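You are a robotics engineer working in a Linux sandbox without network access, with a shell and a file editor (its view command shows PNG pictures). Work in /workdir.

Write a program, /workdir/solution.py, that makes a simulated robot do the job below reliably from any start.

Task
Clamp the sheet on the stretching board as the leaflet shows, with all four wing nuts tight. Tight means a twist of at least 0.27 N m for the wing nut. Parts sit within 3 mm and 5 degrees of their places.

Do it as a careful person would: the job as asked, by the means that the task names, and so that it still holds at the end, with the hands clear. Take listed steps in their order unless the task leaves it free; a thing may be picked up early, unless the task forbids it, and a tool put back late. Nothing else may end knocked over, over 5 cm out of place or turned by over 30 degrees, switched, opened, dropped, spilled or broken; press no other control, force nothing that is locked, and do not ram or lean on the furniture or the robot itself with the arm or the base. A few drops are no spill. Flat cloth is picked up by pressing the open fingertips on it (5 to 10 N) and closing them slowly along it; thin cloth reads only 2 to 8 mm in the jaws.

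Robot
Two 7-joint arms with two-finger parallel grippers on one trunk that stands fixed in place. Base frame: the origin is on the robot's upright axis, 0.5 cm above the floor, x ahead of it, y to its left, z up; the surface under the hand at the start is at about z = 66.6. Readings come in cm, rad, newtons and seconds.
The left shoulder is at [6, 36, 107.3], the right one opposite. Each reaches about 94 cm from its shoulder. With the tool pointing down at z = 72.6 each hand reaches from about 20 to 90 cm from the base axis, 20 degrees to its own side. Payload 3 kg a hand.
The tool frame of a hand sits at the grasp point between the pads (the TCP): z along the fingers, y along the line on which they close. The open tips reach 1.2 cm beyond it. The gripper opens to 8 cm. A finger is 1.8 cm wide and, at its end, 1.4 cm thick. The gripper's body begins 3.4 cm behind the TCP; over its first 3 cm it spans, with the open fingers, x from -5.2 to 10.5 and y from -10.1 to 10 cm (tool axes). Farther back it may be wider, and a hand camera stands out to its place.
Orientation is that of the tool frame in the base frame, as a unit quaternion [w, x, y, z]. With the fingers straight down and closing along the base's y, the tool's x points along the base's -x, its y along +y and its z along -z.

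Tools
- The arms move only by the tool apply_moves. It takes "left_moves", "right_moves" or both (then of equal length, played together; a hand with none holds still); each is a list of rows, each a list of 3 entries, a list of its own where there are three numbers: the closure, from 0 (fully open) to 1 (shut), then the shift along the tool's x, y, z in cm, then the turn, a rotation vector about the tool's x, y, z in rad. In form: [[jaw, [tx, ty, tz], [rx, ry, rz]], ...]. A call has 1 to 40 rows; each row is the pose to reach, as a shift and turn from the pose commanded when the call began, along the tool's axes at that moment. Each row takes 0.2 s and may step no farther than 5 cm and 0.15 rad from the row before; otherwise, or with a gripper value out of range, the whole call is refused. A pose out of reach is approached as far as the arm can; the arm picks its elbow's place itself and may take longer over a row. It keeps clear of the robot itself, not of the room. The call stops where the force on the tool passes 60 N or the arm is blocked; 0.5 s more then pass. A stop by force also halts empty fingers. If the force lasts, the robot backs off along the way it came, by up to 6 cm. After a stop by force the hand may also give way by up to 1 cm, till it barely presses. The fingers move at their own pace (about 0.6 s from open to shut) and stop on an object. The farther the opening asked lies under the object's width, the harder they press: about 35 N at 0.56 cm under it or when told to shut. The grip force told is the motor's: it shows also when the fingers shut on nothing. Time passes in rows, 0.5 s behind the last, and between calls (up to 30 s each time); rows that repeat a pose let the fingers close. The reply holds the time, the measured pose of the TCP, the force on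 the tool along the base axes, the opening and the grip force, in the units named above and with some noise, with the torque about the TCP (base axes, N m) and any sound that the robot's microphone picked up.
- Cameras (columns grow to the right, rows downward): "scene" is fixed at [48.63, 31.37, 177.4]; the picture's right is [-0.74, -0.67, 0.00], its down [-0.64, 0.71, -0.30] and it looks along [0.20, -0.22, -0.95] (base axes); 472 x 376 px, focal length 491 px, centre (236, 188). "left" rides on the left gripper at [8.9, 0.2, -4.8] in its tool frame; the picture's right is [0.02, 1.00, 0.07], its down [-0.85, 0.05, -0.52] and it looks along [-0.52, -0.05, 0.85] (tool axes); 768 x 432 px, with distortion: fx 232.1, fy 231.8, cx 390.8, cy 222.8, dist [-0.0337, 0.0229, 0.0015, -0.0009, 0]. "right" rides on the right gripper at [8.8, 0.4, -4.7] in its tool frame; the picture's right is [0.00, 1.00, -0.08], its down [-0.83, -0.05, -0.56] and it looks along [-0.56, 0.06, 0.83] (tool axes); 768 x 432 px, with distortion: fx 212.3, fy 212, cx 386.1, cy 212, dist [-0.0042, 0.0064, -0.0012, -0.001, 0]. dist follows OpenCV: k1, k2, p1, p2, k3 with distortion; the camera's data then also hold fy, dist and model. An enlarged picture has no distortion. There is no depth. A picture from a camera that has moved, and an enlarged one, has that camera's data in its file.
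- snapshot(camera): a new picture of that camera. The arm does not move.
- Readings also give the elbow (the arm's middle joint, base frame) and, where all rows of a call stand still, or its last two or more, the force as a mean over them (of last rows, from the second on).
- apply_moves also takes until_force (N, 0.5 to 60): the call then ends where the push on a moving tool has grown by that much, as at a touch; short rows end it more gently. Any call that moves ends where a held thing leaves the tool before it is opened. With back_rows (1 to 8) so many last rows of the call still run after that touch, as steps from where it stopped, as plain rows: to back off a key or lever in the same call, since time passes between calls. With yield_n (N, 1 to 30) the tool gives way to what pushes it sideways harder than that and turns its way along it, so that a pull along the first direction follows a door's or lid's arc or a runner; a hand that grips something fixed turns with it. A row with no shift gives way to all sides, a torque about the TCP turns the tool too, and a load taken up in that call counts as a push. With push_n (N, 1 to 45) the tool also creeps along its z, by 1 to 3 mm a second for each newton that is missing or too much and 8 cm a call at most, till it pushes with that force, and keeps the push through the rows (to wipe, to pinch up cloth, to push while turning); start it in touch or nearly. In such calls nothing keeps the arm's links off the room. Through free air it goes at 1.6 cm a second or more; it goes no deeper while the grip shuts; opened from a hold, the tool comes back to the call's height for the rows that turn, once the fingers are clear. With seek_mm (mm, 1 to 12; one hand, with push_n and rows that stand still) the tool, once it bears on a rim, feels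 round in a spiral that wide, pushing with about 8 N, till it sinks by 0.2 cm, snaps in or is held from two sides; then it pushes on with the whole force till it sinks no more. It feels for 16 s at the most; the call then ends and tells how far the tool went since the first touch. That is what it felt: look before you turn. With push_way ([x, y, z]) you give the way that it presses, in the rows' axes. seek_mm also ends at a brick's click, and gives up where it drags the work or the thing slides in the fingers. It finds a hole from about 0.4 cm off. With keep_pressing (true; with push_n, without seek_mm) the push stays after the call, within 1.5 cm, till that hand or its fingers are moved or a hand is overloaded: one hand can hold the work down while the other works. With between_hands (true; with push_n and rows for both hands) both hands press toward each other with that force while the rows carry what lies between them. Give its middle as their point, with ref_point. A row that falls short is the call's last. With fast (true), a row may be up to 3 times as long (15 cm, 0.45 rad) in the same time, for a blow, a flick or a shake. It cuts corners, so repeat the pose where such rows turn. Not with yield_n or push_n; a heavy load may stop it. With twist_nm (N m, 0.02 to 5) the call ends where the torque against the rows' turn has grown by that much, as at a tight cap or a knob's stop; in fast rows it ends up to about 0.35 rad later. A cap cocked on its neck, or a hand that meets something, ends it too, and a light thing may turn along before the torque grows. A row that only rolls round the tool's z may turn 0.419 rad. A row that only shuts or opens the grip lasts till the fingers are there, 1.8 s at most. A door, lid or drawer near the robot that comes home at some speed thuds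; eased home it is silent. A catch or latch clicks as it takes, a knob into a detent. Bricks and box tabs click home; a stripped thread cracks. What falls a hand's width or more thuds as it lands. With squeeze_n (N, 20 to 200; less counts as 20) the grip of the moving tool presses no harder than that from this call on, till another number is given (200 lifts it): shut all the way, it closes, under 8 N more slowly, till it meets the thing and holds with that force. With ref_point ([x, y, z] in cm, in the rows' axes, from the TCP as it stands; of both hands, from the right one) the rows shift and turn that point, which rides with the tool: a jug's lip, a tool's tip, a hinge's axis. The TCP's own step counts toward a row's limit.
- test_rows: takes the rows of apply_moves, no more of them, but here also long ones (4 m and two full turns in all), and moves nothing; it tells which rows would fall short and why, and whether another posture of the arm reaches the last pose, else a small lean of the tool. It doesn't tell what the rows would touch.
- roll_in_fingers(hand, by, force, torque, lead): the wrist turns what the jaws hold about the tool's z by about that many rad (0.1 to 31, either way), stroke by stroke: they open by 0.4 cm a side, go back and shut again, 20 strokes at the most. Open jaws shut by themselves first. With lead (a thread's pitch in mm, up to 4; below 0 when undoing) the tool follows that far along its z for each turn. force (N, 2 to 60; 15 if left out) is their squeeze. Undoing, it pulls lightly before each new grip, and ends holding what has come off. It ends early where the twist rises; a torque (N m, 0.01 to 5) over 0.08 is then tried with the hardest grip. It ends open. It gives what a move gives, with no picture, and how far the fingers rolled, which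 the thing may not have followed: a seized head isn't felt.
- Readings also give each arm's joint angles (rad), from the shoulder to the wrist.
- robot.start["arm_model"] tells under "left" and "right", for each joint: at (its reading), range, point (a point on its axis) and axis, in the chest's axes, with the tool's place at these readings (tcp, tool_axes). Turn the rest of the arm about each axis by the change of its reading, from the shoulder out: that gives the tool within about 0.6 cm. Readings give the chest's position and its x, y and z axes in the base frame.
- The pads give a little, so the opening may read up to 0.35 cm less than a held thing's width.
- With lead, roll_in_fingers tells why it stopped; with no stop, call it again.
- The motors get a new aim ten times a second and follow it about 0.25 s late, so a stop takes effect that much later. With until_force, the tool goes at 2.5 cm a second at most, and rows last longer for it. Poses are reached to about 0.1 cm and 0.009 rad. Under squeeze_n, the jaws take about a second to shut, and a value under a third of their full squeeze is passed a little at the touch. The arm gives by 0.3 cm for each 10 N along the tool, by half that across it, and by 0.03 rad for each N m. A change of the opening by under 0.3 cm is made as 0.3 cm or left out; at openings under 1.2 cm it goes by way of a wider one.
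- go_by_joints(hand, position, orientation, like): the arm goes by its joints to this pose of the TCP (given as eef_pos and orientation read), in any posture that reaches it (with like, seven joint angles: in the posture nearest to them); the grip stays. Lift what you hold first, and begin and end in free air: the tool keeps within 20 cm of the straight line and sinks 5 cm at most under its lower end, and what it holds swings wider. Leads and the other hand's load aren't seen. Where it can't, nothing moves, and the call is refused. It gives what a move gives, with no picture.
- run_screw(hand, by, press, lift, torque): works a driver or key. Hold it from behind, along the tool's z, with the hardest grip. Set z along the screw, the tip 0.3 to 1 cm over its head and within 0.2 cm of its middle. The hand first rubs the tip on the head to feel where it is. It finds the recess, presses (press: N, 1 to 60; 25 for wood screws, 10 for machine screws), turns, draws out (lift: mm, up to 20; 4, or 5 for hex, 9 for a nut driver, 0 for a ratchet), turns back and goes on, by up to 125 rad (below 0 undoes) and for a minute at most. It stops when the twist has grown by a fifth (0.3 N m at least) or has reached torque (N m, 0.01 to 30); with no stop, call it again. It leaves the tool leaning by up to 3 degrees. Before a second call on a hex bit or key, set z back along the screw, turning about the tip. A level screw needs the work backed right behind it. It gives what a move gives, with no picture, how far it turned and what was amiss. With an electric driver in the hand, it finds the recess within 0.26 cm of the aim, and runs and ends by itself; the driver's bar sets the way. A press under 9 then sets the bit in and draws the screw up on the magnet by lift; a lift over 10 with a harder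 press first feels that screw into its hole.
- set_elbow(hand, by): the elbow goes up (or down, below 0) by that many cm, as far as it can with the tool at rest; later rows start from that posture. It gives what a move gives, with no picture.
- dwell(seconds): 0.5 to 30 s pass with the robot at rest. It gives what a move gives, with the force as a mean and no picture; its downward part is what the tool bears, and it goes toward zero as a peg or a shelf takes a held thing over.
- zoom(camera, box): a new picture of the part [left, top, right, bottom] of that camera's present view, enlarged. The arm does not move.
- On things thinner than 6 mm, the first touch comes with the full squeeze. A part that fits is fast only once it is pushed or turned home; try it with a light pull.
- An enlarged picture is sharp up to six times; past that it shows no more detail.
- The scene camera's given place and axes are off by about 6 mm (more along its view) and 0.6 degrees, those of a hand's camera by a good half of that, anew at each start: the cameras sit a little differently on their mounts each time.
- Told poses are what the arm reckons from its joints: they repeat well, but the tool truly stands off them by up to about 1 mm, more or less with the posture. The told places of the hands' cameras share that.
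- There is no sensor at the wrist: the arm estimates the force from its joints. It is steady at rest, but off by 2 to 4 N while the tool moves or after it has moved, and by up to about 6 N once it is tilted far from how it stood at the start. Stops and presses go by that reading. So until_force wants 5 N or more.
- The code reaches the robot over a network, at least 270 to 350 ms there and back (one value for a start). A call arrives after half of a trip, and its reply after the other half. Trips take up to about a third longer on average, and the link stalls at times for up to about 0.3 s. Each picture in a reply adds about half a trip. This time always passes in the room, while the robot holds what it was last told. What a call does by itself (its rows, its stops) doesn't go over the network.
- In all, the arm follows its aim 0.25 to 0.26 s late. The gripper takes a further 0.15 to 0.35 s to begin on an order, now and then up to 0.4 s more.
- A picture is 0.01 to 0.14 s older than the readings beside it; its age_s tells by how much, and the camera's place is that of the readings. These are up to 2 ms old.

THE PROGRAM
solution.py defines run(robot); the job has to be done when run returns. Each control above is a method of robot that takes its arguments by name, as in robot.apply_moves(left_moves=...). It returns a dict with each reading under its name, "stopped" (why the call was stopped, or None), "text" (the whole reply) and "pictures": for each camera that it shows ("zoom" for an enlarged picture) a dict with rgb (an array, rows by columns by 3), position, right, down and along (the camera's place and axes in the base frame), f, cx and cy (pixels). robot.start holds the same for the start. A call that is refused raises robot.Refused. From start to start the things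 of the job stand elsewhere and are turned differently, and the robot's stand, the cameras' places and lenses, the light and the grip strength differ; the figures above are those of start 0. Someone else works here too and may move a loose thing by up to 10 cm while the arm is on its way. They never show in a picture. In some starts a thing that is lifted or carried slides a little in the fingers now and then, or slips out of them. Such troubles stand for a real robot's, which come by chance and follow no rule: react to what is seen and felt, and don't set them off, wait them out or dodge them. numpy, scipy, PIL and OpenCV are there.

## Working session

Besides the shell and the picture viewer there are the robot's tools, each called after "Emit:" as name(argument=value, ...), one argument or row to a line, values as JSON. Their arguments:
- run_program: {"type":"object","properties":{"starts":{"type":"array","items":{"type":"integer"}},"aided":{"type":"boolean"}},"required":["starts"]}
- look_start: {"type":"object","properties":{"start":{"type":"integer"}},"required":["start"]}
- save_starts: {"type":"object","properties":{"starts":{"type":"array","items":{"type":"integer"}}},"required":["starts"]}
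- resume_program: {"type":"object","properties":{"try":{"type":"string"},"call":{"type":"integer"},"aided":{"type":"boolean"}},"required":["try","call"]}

Start 0 reads:
clock: 0.0
left_eef_pos: [50.14, 16.72, 94.6]
left_orientation: [0.0, 0.001, 1.0, 0.0]
left_force: [0.0, 0.0, 0.0]
left_moment: [0.0, 0.0, 0.0]
left_gripper_width: 8.01
left_grasp_force: 0.1
left_joint angles: [0.307, -0.007, 0.105, 2.436, 0.002, 0.712, 0.41]
left_elbow: [13.4, 32.82, 139.0]
right_eef_pos: [63.96, -28.28, 96.18]
right_orientation: [0.0, 0.0, 1.0, 0.0]
right_force: [0.0, 0.0, 0.0]
right_moment: [0.0, 0.0, 0.0]
right_gripper_width: 8.01
right_grasp_force: 0.1
right_joint angles: [0.101, 0.237, 0.031, 2.056, -0.01, 0.848, 0.14]
right_elbow: [21.31, -34.19, 136.1]
chest position: [0.01, -0.01, 107.29]
chest axes: [[1.0, -0.0002, 0.0], [0.0002, 1.0, 0.0], [0.0, 0.0, 1.0]]
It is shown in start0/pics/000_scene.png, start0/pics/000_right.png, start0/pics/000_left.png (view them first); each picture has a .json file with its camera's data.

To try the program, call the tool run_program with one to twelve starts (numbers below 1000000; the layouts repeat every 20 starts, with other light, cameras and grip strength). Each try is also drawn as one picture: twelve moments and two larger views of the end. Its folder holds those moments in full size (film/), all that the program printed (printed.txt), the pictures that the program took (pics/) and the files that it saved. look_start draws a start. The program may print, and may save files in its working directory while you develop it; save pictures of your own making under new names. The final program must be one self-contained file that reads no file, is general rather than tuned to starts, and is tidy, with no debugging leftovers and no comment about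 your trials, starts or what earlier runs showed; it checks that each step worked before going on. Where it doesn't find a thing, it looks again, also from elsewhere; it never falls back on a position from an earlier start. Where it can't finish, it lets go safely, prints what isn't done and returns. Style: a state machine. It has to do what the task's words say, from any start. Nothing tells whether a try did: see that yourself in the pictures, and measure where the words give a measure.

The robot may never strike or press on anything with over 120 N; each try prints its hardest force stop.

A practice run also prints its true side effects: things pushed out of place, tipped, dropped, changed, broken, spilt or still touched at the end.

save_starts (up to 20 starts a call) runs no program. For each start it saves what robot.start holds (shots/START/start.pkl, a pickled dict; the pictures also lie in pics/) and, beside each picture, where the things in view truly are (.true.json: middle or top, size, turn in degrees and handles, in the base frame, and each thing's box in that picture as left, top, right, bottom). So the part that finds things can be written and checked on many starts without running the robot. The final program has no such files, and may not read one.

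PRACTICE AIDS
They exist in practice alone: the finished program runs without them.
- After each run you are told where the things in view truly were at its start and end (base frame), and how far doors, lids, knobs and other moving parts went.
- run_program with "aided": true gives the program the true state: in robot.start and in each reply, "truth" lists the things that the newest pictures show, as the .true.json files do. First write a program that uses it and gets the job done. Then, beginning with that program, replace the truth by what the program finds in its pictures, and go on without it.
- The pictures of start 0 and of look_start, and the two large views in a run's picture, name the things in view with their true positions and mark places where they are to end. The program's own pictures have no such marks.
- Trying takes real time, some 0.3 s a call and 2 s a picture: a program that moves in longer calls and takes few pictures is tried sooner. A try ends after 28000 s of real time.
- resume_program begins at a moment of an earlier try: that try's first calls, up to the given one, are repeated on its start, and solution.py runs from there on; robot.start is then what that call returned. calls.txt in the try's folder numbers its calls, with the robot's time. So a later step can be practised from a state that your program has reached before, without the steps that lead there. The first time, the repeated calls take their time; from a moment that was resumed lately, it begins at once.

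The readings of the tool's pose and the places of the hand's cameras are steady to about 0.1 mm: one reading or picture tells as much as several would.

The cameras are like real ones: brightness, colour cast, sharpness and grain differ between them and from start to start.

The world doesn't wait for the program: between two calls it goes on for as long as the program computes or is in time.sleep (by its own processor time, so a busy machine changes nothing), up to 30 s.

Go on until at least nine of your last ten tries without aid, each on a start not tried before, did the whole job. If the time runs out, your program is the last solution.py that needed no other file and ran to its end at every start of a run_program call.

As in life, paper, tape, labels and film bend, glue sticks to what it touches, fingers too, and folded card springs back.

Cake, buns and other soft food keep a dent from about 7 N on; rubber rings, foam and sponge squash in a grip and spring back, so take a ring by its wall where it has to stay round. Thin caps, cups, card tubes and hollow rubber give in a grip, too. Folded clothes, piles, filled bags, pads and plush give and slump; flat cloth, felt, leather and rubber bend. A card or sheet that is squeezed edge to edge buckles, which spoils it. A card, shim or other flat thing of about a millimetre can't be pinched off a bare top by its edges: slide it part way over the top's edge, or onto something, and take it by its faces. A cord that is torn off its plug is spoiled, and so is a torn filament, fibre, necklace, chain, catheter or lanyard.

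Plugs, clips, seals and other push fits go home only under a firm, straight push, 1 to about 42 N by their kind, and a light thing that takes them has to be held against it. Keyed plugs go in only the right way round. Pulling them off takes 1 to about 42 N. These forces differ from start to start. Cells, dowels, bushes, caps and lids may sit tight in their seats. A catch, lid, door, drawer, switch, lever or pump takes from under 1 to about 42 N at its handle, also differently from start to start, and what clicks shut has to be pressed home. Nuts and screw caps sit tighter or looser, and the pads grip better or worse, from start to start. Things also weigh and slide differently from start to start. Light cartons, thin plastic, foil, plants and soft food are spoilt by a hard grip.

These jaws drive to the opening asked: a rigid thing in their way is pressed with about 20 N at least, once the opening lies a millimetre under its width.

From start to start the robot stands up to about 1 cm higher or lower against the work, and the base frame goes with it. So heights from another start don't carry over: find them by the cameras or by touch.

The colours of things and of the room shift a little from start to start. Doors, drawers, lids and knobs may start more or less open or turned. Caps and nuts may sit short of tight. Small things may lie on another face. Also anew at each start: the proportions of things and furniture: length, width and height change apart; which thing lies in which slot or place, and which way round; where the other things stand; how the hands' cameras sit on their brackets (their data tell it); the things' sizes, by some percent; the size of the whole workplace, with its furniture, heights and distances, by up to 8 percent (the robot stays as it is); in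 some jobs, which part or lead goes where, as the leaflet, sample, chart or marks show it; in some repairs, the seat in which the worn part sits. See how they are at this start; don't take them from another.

```bash
cd /workdir; ls -laR . | head -50; cat start0/pics/*.json; nproc; python3 -V
```

```text
.:
total 16
drwxr-xr-x  4 agent agent 4096 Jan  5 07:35 .
drwxr-xr-x 22 root  root  4096 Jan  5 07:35 ..
drwxr-xr-x  2 agent agent 4096 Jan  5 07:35 pics
drwxr-xr-x  3 agent agent 4096 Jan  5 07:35 start0

./pics:
total 8
drwxr-xr-x 2 agent agent 4096 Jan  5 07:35 .
drwxr-xr-x 4 agent agent 4096 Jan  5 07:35 ..

./start0:
total 12
drwxr-xr-x 3 agent agent 4096 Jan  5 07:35 .
drwxr-xr-x 4 agent agent 4096 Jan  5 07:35 ..
drwxr-xr-x 2 agent agent 4096 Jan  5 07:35 pics

./start0/pics:
total 1208
drwxr-xr-x 2 agent agent   4096 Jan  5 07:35 .
drwxr-xr-x 3 agent agent   4096 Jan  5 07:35 ..
-rw-r--r-- 1 agent agent    276 Jan  1  1970 000_left.json
-rw-r--r-- 1 agent agent 409570 Jan  1  1970 000_left.png
-rw-r--r-- 1 agent agent    272 Jan  1  1970 000_right.json
-rw-r--r-- 1 agent agent 477401 Jan  1  1970 000_right.png
-rw-r--r-- 1 agent agent    196 Jan  1  1970 000_scene.json
-rw-r--r-- 1 agent agent 323684 Jan  1  1970 000_scene.png
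{"position": [41.29, 16.86, 99.46], "right": [-0.0179, 0.9976, -0.0664], "down": [0.8538, 0.0497, 0.5181], "along": [0.5202, -0.0474, -0.8527], "f": 232.1, "cx": 390.8, "cy": 222.8, "fy": 231.8, "dist": [-0.0337, 0.0229, 0.0015, -0.0009, 0], "model": "radial", "age_s": 0.129}{"position": [55.27, -27.9, 100.88], "right": [0.0026, 0.9969, 0.079], "down": [0.829, -0.0464, 0.5573], "along": [0.5593, 0.064, -0.8265], "f": 212.3, "cx": 386.1, "cy": 212.0, "fy": 212.0, "dist": [-0.0042, 0.0064, -0.0012, -0.001, 0], "model": "radial", "age_s": 0.116}{"position": [48.63, 31.37, 177.4], "right": [-0.7395, -0.6731, 0.0], "down": [-0.6424, 0.7058, -0.2985], "along": [0.2009, -0.2208, -0.9544], "f": 490.7, "cx": 236.0, "cy": 188.0, "age_s": 0.114}2
Python 3.13.15
```

View /workdir/start0/pics/000_scene.png

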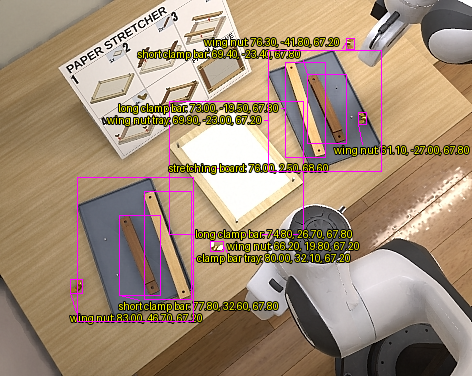

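View /workdir/start0/pics/000_right.png

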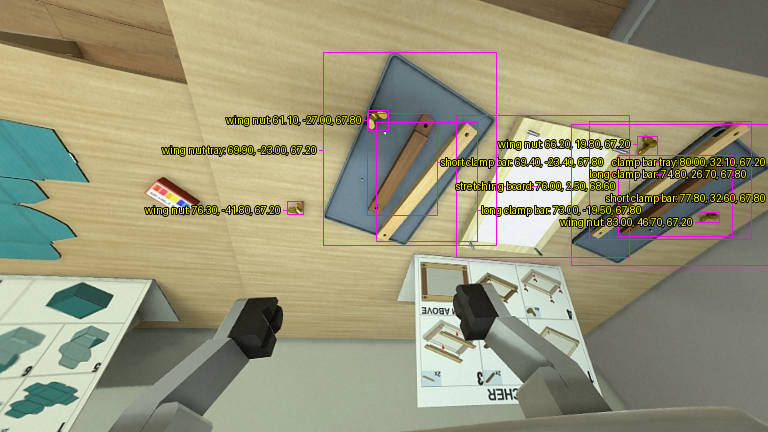

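View /workdir/start0/pics/000_left.png

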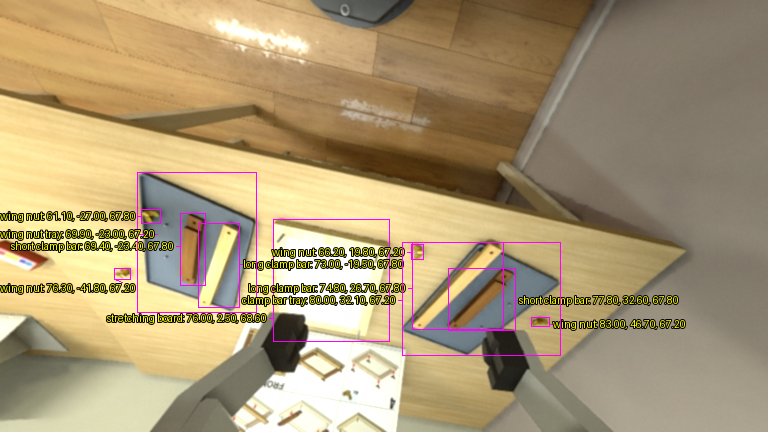

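Emit:
save_starts(
  starts=[0,1,2,3,4,5,6,7,8,9,10,11,12,13,14,15,16,17,18,19],
)

```text
shots/0: start.pkl, pics/000_scene.true.json, pics/000_right.true.json, pics/000_left.true.json
shots/1: start.pkl, pics/000_scene.true.json, pics/000_right.true.json, pics/000_left.true.json
shots/2: start.pkl, pics/000_scene.true.json, pics/000_right.true.json, pics/000_left.true.json
shots/3: start.pkl, pics/000_scene.true.json, pics/000_right.true.json, pics/000_left.true.json
shots/4: start.pkl, pics/000_scene.true.json, pics/000_right.true.json, pics/000_left.true.json
shots/5: start.pkl, pics/000_scene.true.json, pics/000_right.true.json, pics/000_left.true.json
shots/6: start.pkl, pics/000_scene.true.json, pics/000_right.true.json, pics/000_left.true.json
shots/7: start.pkl, pics/000_scene.true.json, pics/000_right.true.json, pics/000_left.true.json
shots/8: start.pkl, pics/000_scene.true.json, pics/000_right.true.json, pics/000_left.true.json
shots/9: start.pkl, pics/000_scene.true.json, pics/000_right.true.json, pics/000_left.true.json
shots/10: start.pkl, pics/000_scene.true.json, pics/000_right.true.json, pics/000_left.true.json
shots/11: start.pkl, pics/000_scene.true.json, pics/000_right.true.json, pics/000_left.true.json
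shots/12: start.pkl, pics/000_scene.true.json, pics/000_right.true.json, pics/000_left.true.json
shots/13: start.pkl, pics/000_scene.true.json, pics/000_right.true.json, pics/000_left.true.json
shots/14: start.pkl, pics/000_scene.true.json, pics/000_right.true.json, pics/000_left.true.json
shots/15: start.pkl, pics/000_scene.true.json, pics/000_right.true.json, pics/000_left.true.json
shots/16: start.pkl, pics/000_scene.true.json, pics/000_right.true.json, pics/000_left.true.json
shots/17: start.pkl, pics/000_scene.true.json, pics/000_right.true.json, pics/000_left.true.json
shots/18: start.pkl, pics/000_scene.true.json, pics/000_right.true.json, pics/000_left.true.json
shots/19: start.pkl, pics/000_scene.true.json, pics/000_right.true.json, pics/000_left.true.json
```

Emit:
look_start(
  start=1,
)

```text
clock: 0.0
left_eef_pos: [41.34, 52.9, 99.59]
left_orientation: [0.0, -0.001, 1.0, -0.001]
left_force: [0.0, 0.0, 0.0]
left_moment: [0.0, 0.0, 0.0]
left_gripper_width: 8.0
left_grasp_force: 0.1
left_joint angles: [-0.482, -0.37, 0.035, 2.67, 0.019, 0.841, -0.459]
left_elbow: [2.8, 34.0, 139.71]
right_eef_pos: [48.31, 4.22, 99.11]
right_orientation: [0.0, -0.001, 1.0, 0.0]
right_force: [0.0, 0.0, 0.0]
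right_moment: [0.0, 0.0, 0.0]
right_gripper_width: 8.0
right_grasp_force: 0.0
right_joint angles: [0.677, 0.192, 0.086, 2.035, -0.021, 0.913, 0.773]
right_elbow: [16.6, -26.6, 136.71]
chest position: [0.01, -0.01, 107.3]
chest axes: [[1.0, 0.0, 0.0], [0.0, 1.0, 0.0], [0.0, 0.0, 1.0]]
pictures: runs/002_start1/pics/000_scene.png, runs/002_start1/pics/000_right.png, runs/002_start1/pics/000_left.png
```

```bash
cd /workdir; ls -R shots/0; cat shots/0/pics/000_scene.true.json; echo; cat shots/0/pics/000_right.true.json | head -c 1500; python3 -c "
import pickle
s=pickle.load(open('shots/0/start.pkl','rb'))
for k,v in s.items():
    if k!='pictures': print(k, v)
for k,v in s['pictures'].items():
    print(k,{a:(b if a!='rgb' else b.shape) for a,b in v.items()})
"; pip list 2>/dev/null; free -g
```

```text
shots/0:
pics
start.pkl

shots/0/pics:
000_left.json
000_left.png
000_left.true.json
000_right.json
000_right.png
000_right.true.json
000_scene.json
000_scene.png
000_scene.true.json
{"time_s": 0.0, "things": [{"name": "stretching board", "centre": [76.0, 2.5, 68.6], "size": [26.4, 19.9, 4.1], "yaw": -11.0, "tilt": 0, "foot_top_z": [66.6, 70.6], "box": [169, 101, 303, 234]}, {"name": "short clamp bar", "centre": [77.8, 32.6, 67.8], "size": [18.7, 2.4, 1.4], "yaw": 157.0, "tilt": 0, "foot_top_z": [67.1, 68.5], "box": [119, 215, 160, 295]}, {"name": "long clamp bar", "centre": [74.8, 26.7, 67.8], "size": [25.3, 2.4, 1.4], "yaw": 153.0, "tilt": 0, "foot_top_z": [67.1, 68.5], "box": [144, 191, 191, 299]}, {"name": "short clamp bar", "centre": [69.4, -23.4, 67.8], "size": [18.7, 2.4, 1.4], "yaw": 152.0, "tilt": 0, "foot_top_z": [67.1, 68.5], "box": [307, 74, 346, 143]}, {"name": "long clamp bar", "centre": [73.0, -19.5, 67.8], "size": [25.3, 2.4, 1.4], "yaw": 147.0, "tilt": 0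, "foot_top_z": [67.1, 68.5], "box": [285, 62, 325, 157]}, {"name": "wing nut", "centre": [83.0, 46.7, 67.2], "size": [3.3, 1.3, 1.7], "yaw": 105.0, "tilt": 90, "foot_top_z": [66.6, 67.9], "box": [70, 279, 82, 293]}, {"name": "wing nut", "centre": [66.2, 19.8, 67.2], "size": [3.3, 1.3, 1.7], "yaw": 15.0, "tilt": 90, "foot_top_z": [66.6, 67.9], "box": [210, 241, 223, 251]}, {"name": "wing nut", "centre": [76.3, -41.8, 67.2], "size": [3.3, 1.3, 1.7], "yaw": -59.0, "tilt": 90, "foot_top_z": [66.6, 67.9], "box": [346, 38, 354, 49]}, {"name": "wing nut", "centre": [61.1, -27.0, 67.8], "size": [3.3, 1.3, 1.7], "yaw": 126.0, "tilt": 90, "foot_top_z": [67.1, 68.4], "box": [358, 112, 366, 124]}, {"name": "wing nut tray", "centre": [69.9, -23.0, 67.2], "size": [18.2, 28.2, 1.1], "yaw": -117.0, "tilt": 0, "foot_top_z": [66.6, 67.7], "box": [268, 50, 381, 171]}, {"name": "clamp bar tray", "centre": [80.0, 32.1, 67.2], "size": [18.2, 28.2, 1.1], "yaw": -116.0, "tilt": 0, "foot_top_z": [66.6, 67.7], "box": [77, 177, 193, 321]}]}
{"time_s": 0.0, "things": [{"name": "stretching board", "centre": [76.0, 2.5, 68.6], "size": [26.4, 19.9, 4.1], "yaw": -11.0, "tilt": 0, "foot_top_z": [66.6, 70.6], "box": [456, 115, 629, 257]}, {"name": "short clamp bar", "centre": [77.8, 32.6, 67.8], "size": [18.7, 2.4, 1.4], "yaw": 157.0, "tilt": 0, "foot_top_z": [67.1, 68.5], "box": [618, 155, 732, 236]}, {"name": "long clamp bar", "centre": [74.8, 26.7, 67.8], "size": [25.3, 2.4, 1.4], "yaw": 153.0, "tilt": 0, "foot_top_z": [67.1, 68.5], "box": [589, 121, 751, 239]}, {"name": "short clamp bar", "centre": [69.4, -23.4, 67.8], "size": [18.7, 2.4, 1.4], "yaw": 152.0, "tilt": 0, "foot_top_z": [67.1, 68.5], "box": [367, 113, 437, 215]}, {"name": "long clamp bar", "centre": [73.0, -19.5, 67.8], "size": [25.3, 2.4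, 1.4], "yaw": 147.0, "tilt": 0, "foot_top_z": [67.1, 68.5], "box": [376, 122, 477, 241]}, {"name": "wing nut", "centre": [83.0, 46.7, 67.2], "size": [3.3, 1.3, 1.7], "yaw": 105.0, "tilt": 90, "foot_top_z": [66.6, 67.9], "box": [699, 212, 719, 222]}, {"name": "wing nut", "centre": [66.2, 19.8, 67.2], "size": [3.3, 1.3, 1.7], "yaw": 15.0, "tilt": 90, "foot_top_z": [66.6, 67.9], "box": [637, 136, 657, 155]}, {"name": "wing nut", "centre": [76.3, -41.8, 67.2], "size": [3.3, 1.3, 1.7], "yaw": -59.0, "tilt": 90, "foot_top_z": [66.6, 67.9], "box": [287, 201, 303, 214]}, {"name": "wing nut", "centre": [61.1, -27.0, 67.8], "size": [3.3, 1.3, 1.7], "yaw": 126.0, "tilt": 90, "foot_top_z": [67.1, 68.4], "box": [368, 110, 388, 130stopped None
text clock: 0.0
left_eef_pos: [50.14, 16.72, 94.6]
left_orientation: [0.0, 0.001, 1.0, 0.0]
left_force: [0.0, 0.0, 0.0]
left_moment: [0.0, 0.0, 0.0]
left_gripper_width: 8.01
left_grasp_force: 0.1
left_joint angles: [0.307, -0.007, 0.105, 2.436, 0.002, 0.712, 0.41]
left_elbow: [13.4, 32.82, 139.0]
right_eef_pos: [63.96, -28.28, 96.18]
right_orientation: [0.0, 0.0, 1.0, 0.0]
right_force: [0.0, 0.0, 0.0]
right_moment: [0.0, 0.0, 0.0]
right_gripper_width: 8.01
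right_grasp_force: 0.1
right_joint angles: [0.101, 0.237, 0.031, 2.056, -0.01, 0.848, 0.14]
right_elbow: [21.31, -34.19, 136.1]
chest position: [0.01, -0.01, 107.29]
chest axes: [[1.0, -0.0002, 0.0], [0.0002, 1.0, 0.0], [0.0, 0.0, 1.0]]
clock 0.0
left_eef_pos [50.14, 16.72, 94.6]
left_orientation [0.0, 0.001, 1.0, 0.0]
left_force [0.0, 0.0, 0.0]
left_moment [0.0, 0.0, 0.0]
left_gripper_width 8.01
left_grasp_force 0.1
left_joint angles [0.307, -0.007, 0.105, 2.436, 0.002, 0.712, 0.41]
left_elbow [13.4, 32.82, 139.0]
right_eef_pos [63.96, -28.28, 96.18]
right_orientation [0.0, 0.0, 1.0, 0.0]
right_force [0.0, 0.0, 0.0]
right_moment [0.0, 0.0, 0.0]
right_gripper_width 8.01
right_grasp_force 0.1
right_joint angles [0.101, 0.237, 0.031, 2.056, -0.01, 0.848, 0.14]
right_elbow [21.31, -34.19, 136.1]
chest position [0.01, -0.01, 107.29]
chest axes [[1.0, -0.0002, 0.0], [0.0002, 1.0, 0.0], [0.0, 0.0, 1.0]]
arm_model {'left': {'at': [0.30753, -0.00681, 0.1042, 2.43596, 0.00122, 0.71227, 0.40998], 'range': [[-2.86234, 2.86234], [-1.72788, 1.72788], [-2.86234, 2.86234], [0.10472, 3.03687], [-2.86234, 2.86234], [-0.57596, 3.12414], [-3.64774, 2.07694]], 'point': [[6.0, 36.0, 0.0], [6.0, 36.0, 0.0], [5.8, 36.07, 31.6], [13.36, 32.76, 31.66], [42.09, 20.24, 7.99], [42.09, 20.24, 7.99], [50.16, 16.72, -2.71]], 'axis': [[0.0, 0.0, -1.0], [0.3026, 0.9531, 0.0], [0.0065, -0.0021, -1.0], [0.4001, 0.9165, 0.0007], [-0.5993, 0.2611, 0.7568], [0.3993, 0.9168, -0.0001], [-0.0001, 0.0001, 1.0]], 'slides': [False, False, False, False, False, False, False], 'tcp': [50.16, 16.72, -12.71], 'tool_axes': [[-1.0, 0.0008, -0.0001], [0.0008, 1.0, -0.0001], [0.0001, -0.0001, -1.0]]}, 'right': {'at': [0.10193, 0.23702, 0.03176, 2.0567, -0.00995, 0.84823, 0.1391], 'range': [[-2.86234, 2.86234], [-1.72788, 1.72788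], [-2.86234, 2.86234], [0.10472, 3.03687], [-2.86234, 2.86234], [-0.57596, 3.12414], [-3.64774, 2.07694]], 'point': [[6.0, -36.0, 0.0], [6.0, -36.0, 0.0], [13.38, -35.25, 30.72], [21.33, -34.17, 28.78], [55.26, -29.5, 9.56], [55.26, -29.5, 9.56], [63.97, -28.27, -1.14]], 'axis': [[0.0, 0.0, 1.0], [-0.1017, 0.9948, 0.0], [0.2336, 0.0239, 0.972], [-0.1323, 0.9912, 0.0075], [0.7426, 0.1041, -0.6615], [-0.1389, 0.9903, -0.0001], [-0.0003, -0.0001, -1.0]], 'slides': [False, False, False, False, False, False, False], 'tcp': [63.97, -28.27, -11.14], 'tool_axes': [[-1.0, -0.0002, 0.0003], [-0.0002, 1.0, -0.0001], [-0.0003, -0.0001, -1.0]]}}
scene {'position': array([ 48.63,  31.37, 177.4 ]), 'right': array([-0.7395, -0.6731,  0.    ]), 'down': array([-0.6424,  0.7058, -0.2985]), 'along': array([ 0.2009, -0.2208, -0.9544]), 'f': 490.7, 'cx': 236.0, 'cy': 188.0, 'age_s': 0.114, 'rgb': (376, 472, 3)}
right {'position': array([ 55.27, -27.9 , 100.88]), 'right': array([0.0026, 0.9969, 0.079 ]), 'down': array([ 0.829 , -0.0464,  0.5573]), 'along': array([ 0.5593,  0.064 , -0.8265]), 'f': 212.3, 'cx': 386.1, 'cy': 212.0, 'fy': 212.0, 'dist': array([-0.0042,  0.0064, -0.0012, -0.001 ,  0.    ]), 'model': 'radial', 'age_s': 0.116, 'rgb': (432, 768, 3)}
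left {'position': array([41.29, 16.86, 99.46]), 'right': array([-0.0179,  0.9976, -0.0664]), 'down': array([0.8538, 0.0497, 0.5181]), 'along': array([ 0.5202, -0.0474, -0.8527]), 'f': 232.1, 'cx': 390.8, 'cy': 222.8, 'fy': 231.8, 'dist': array([-0.0337,  0.0229,  0.0015, -0.0009,  0.    ]), 'model': 'radial', 'age_s': 0.129, 'rgb': (432, 768, 3)}
               total        used        free      shared  buff/cache   available
Mem:               3           0           3           0           0           3
Swap:              0           0           0
```

```bash
cd /workdir; mkdir -p tmp; python3 -c "
import pickle,numpy as np,cv2
ims=[pickle.load(open(f'shots/{i}/start.pkl','rb'))['pictures']['scene']['rgb'] for i in range(20)]
for i,im in enumerate(ims):
    ims[i]=cv2.putText(np.array(im).copy(),str(i),(5,25),0,0.8,(255,0,0),2)
for k in range(2):
    a=ims[k*12:k*12+12]
    while len(a)<12:a.append(np.zeros_like(ims[0]))
    g=np.vstack([np.hstack(a[r*4:r*4+4]) for r in range(3)])
    cv2.imwrite(f'tmp/sc{k}.png',g[...,::-1])
"
```

```text
(no output)
```

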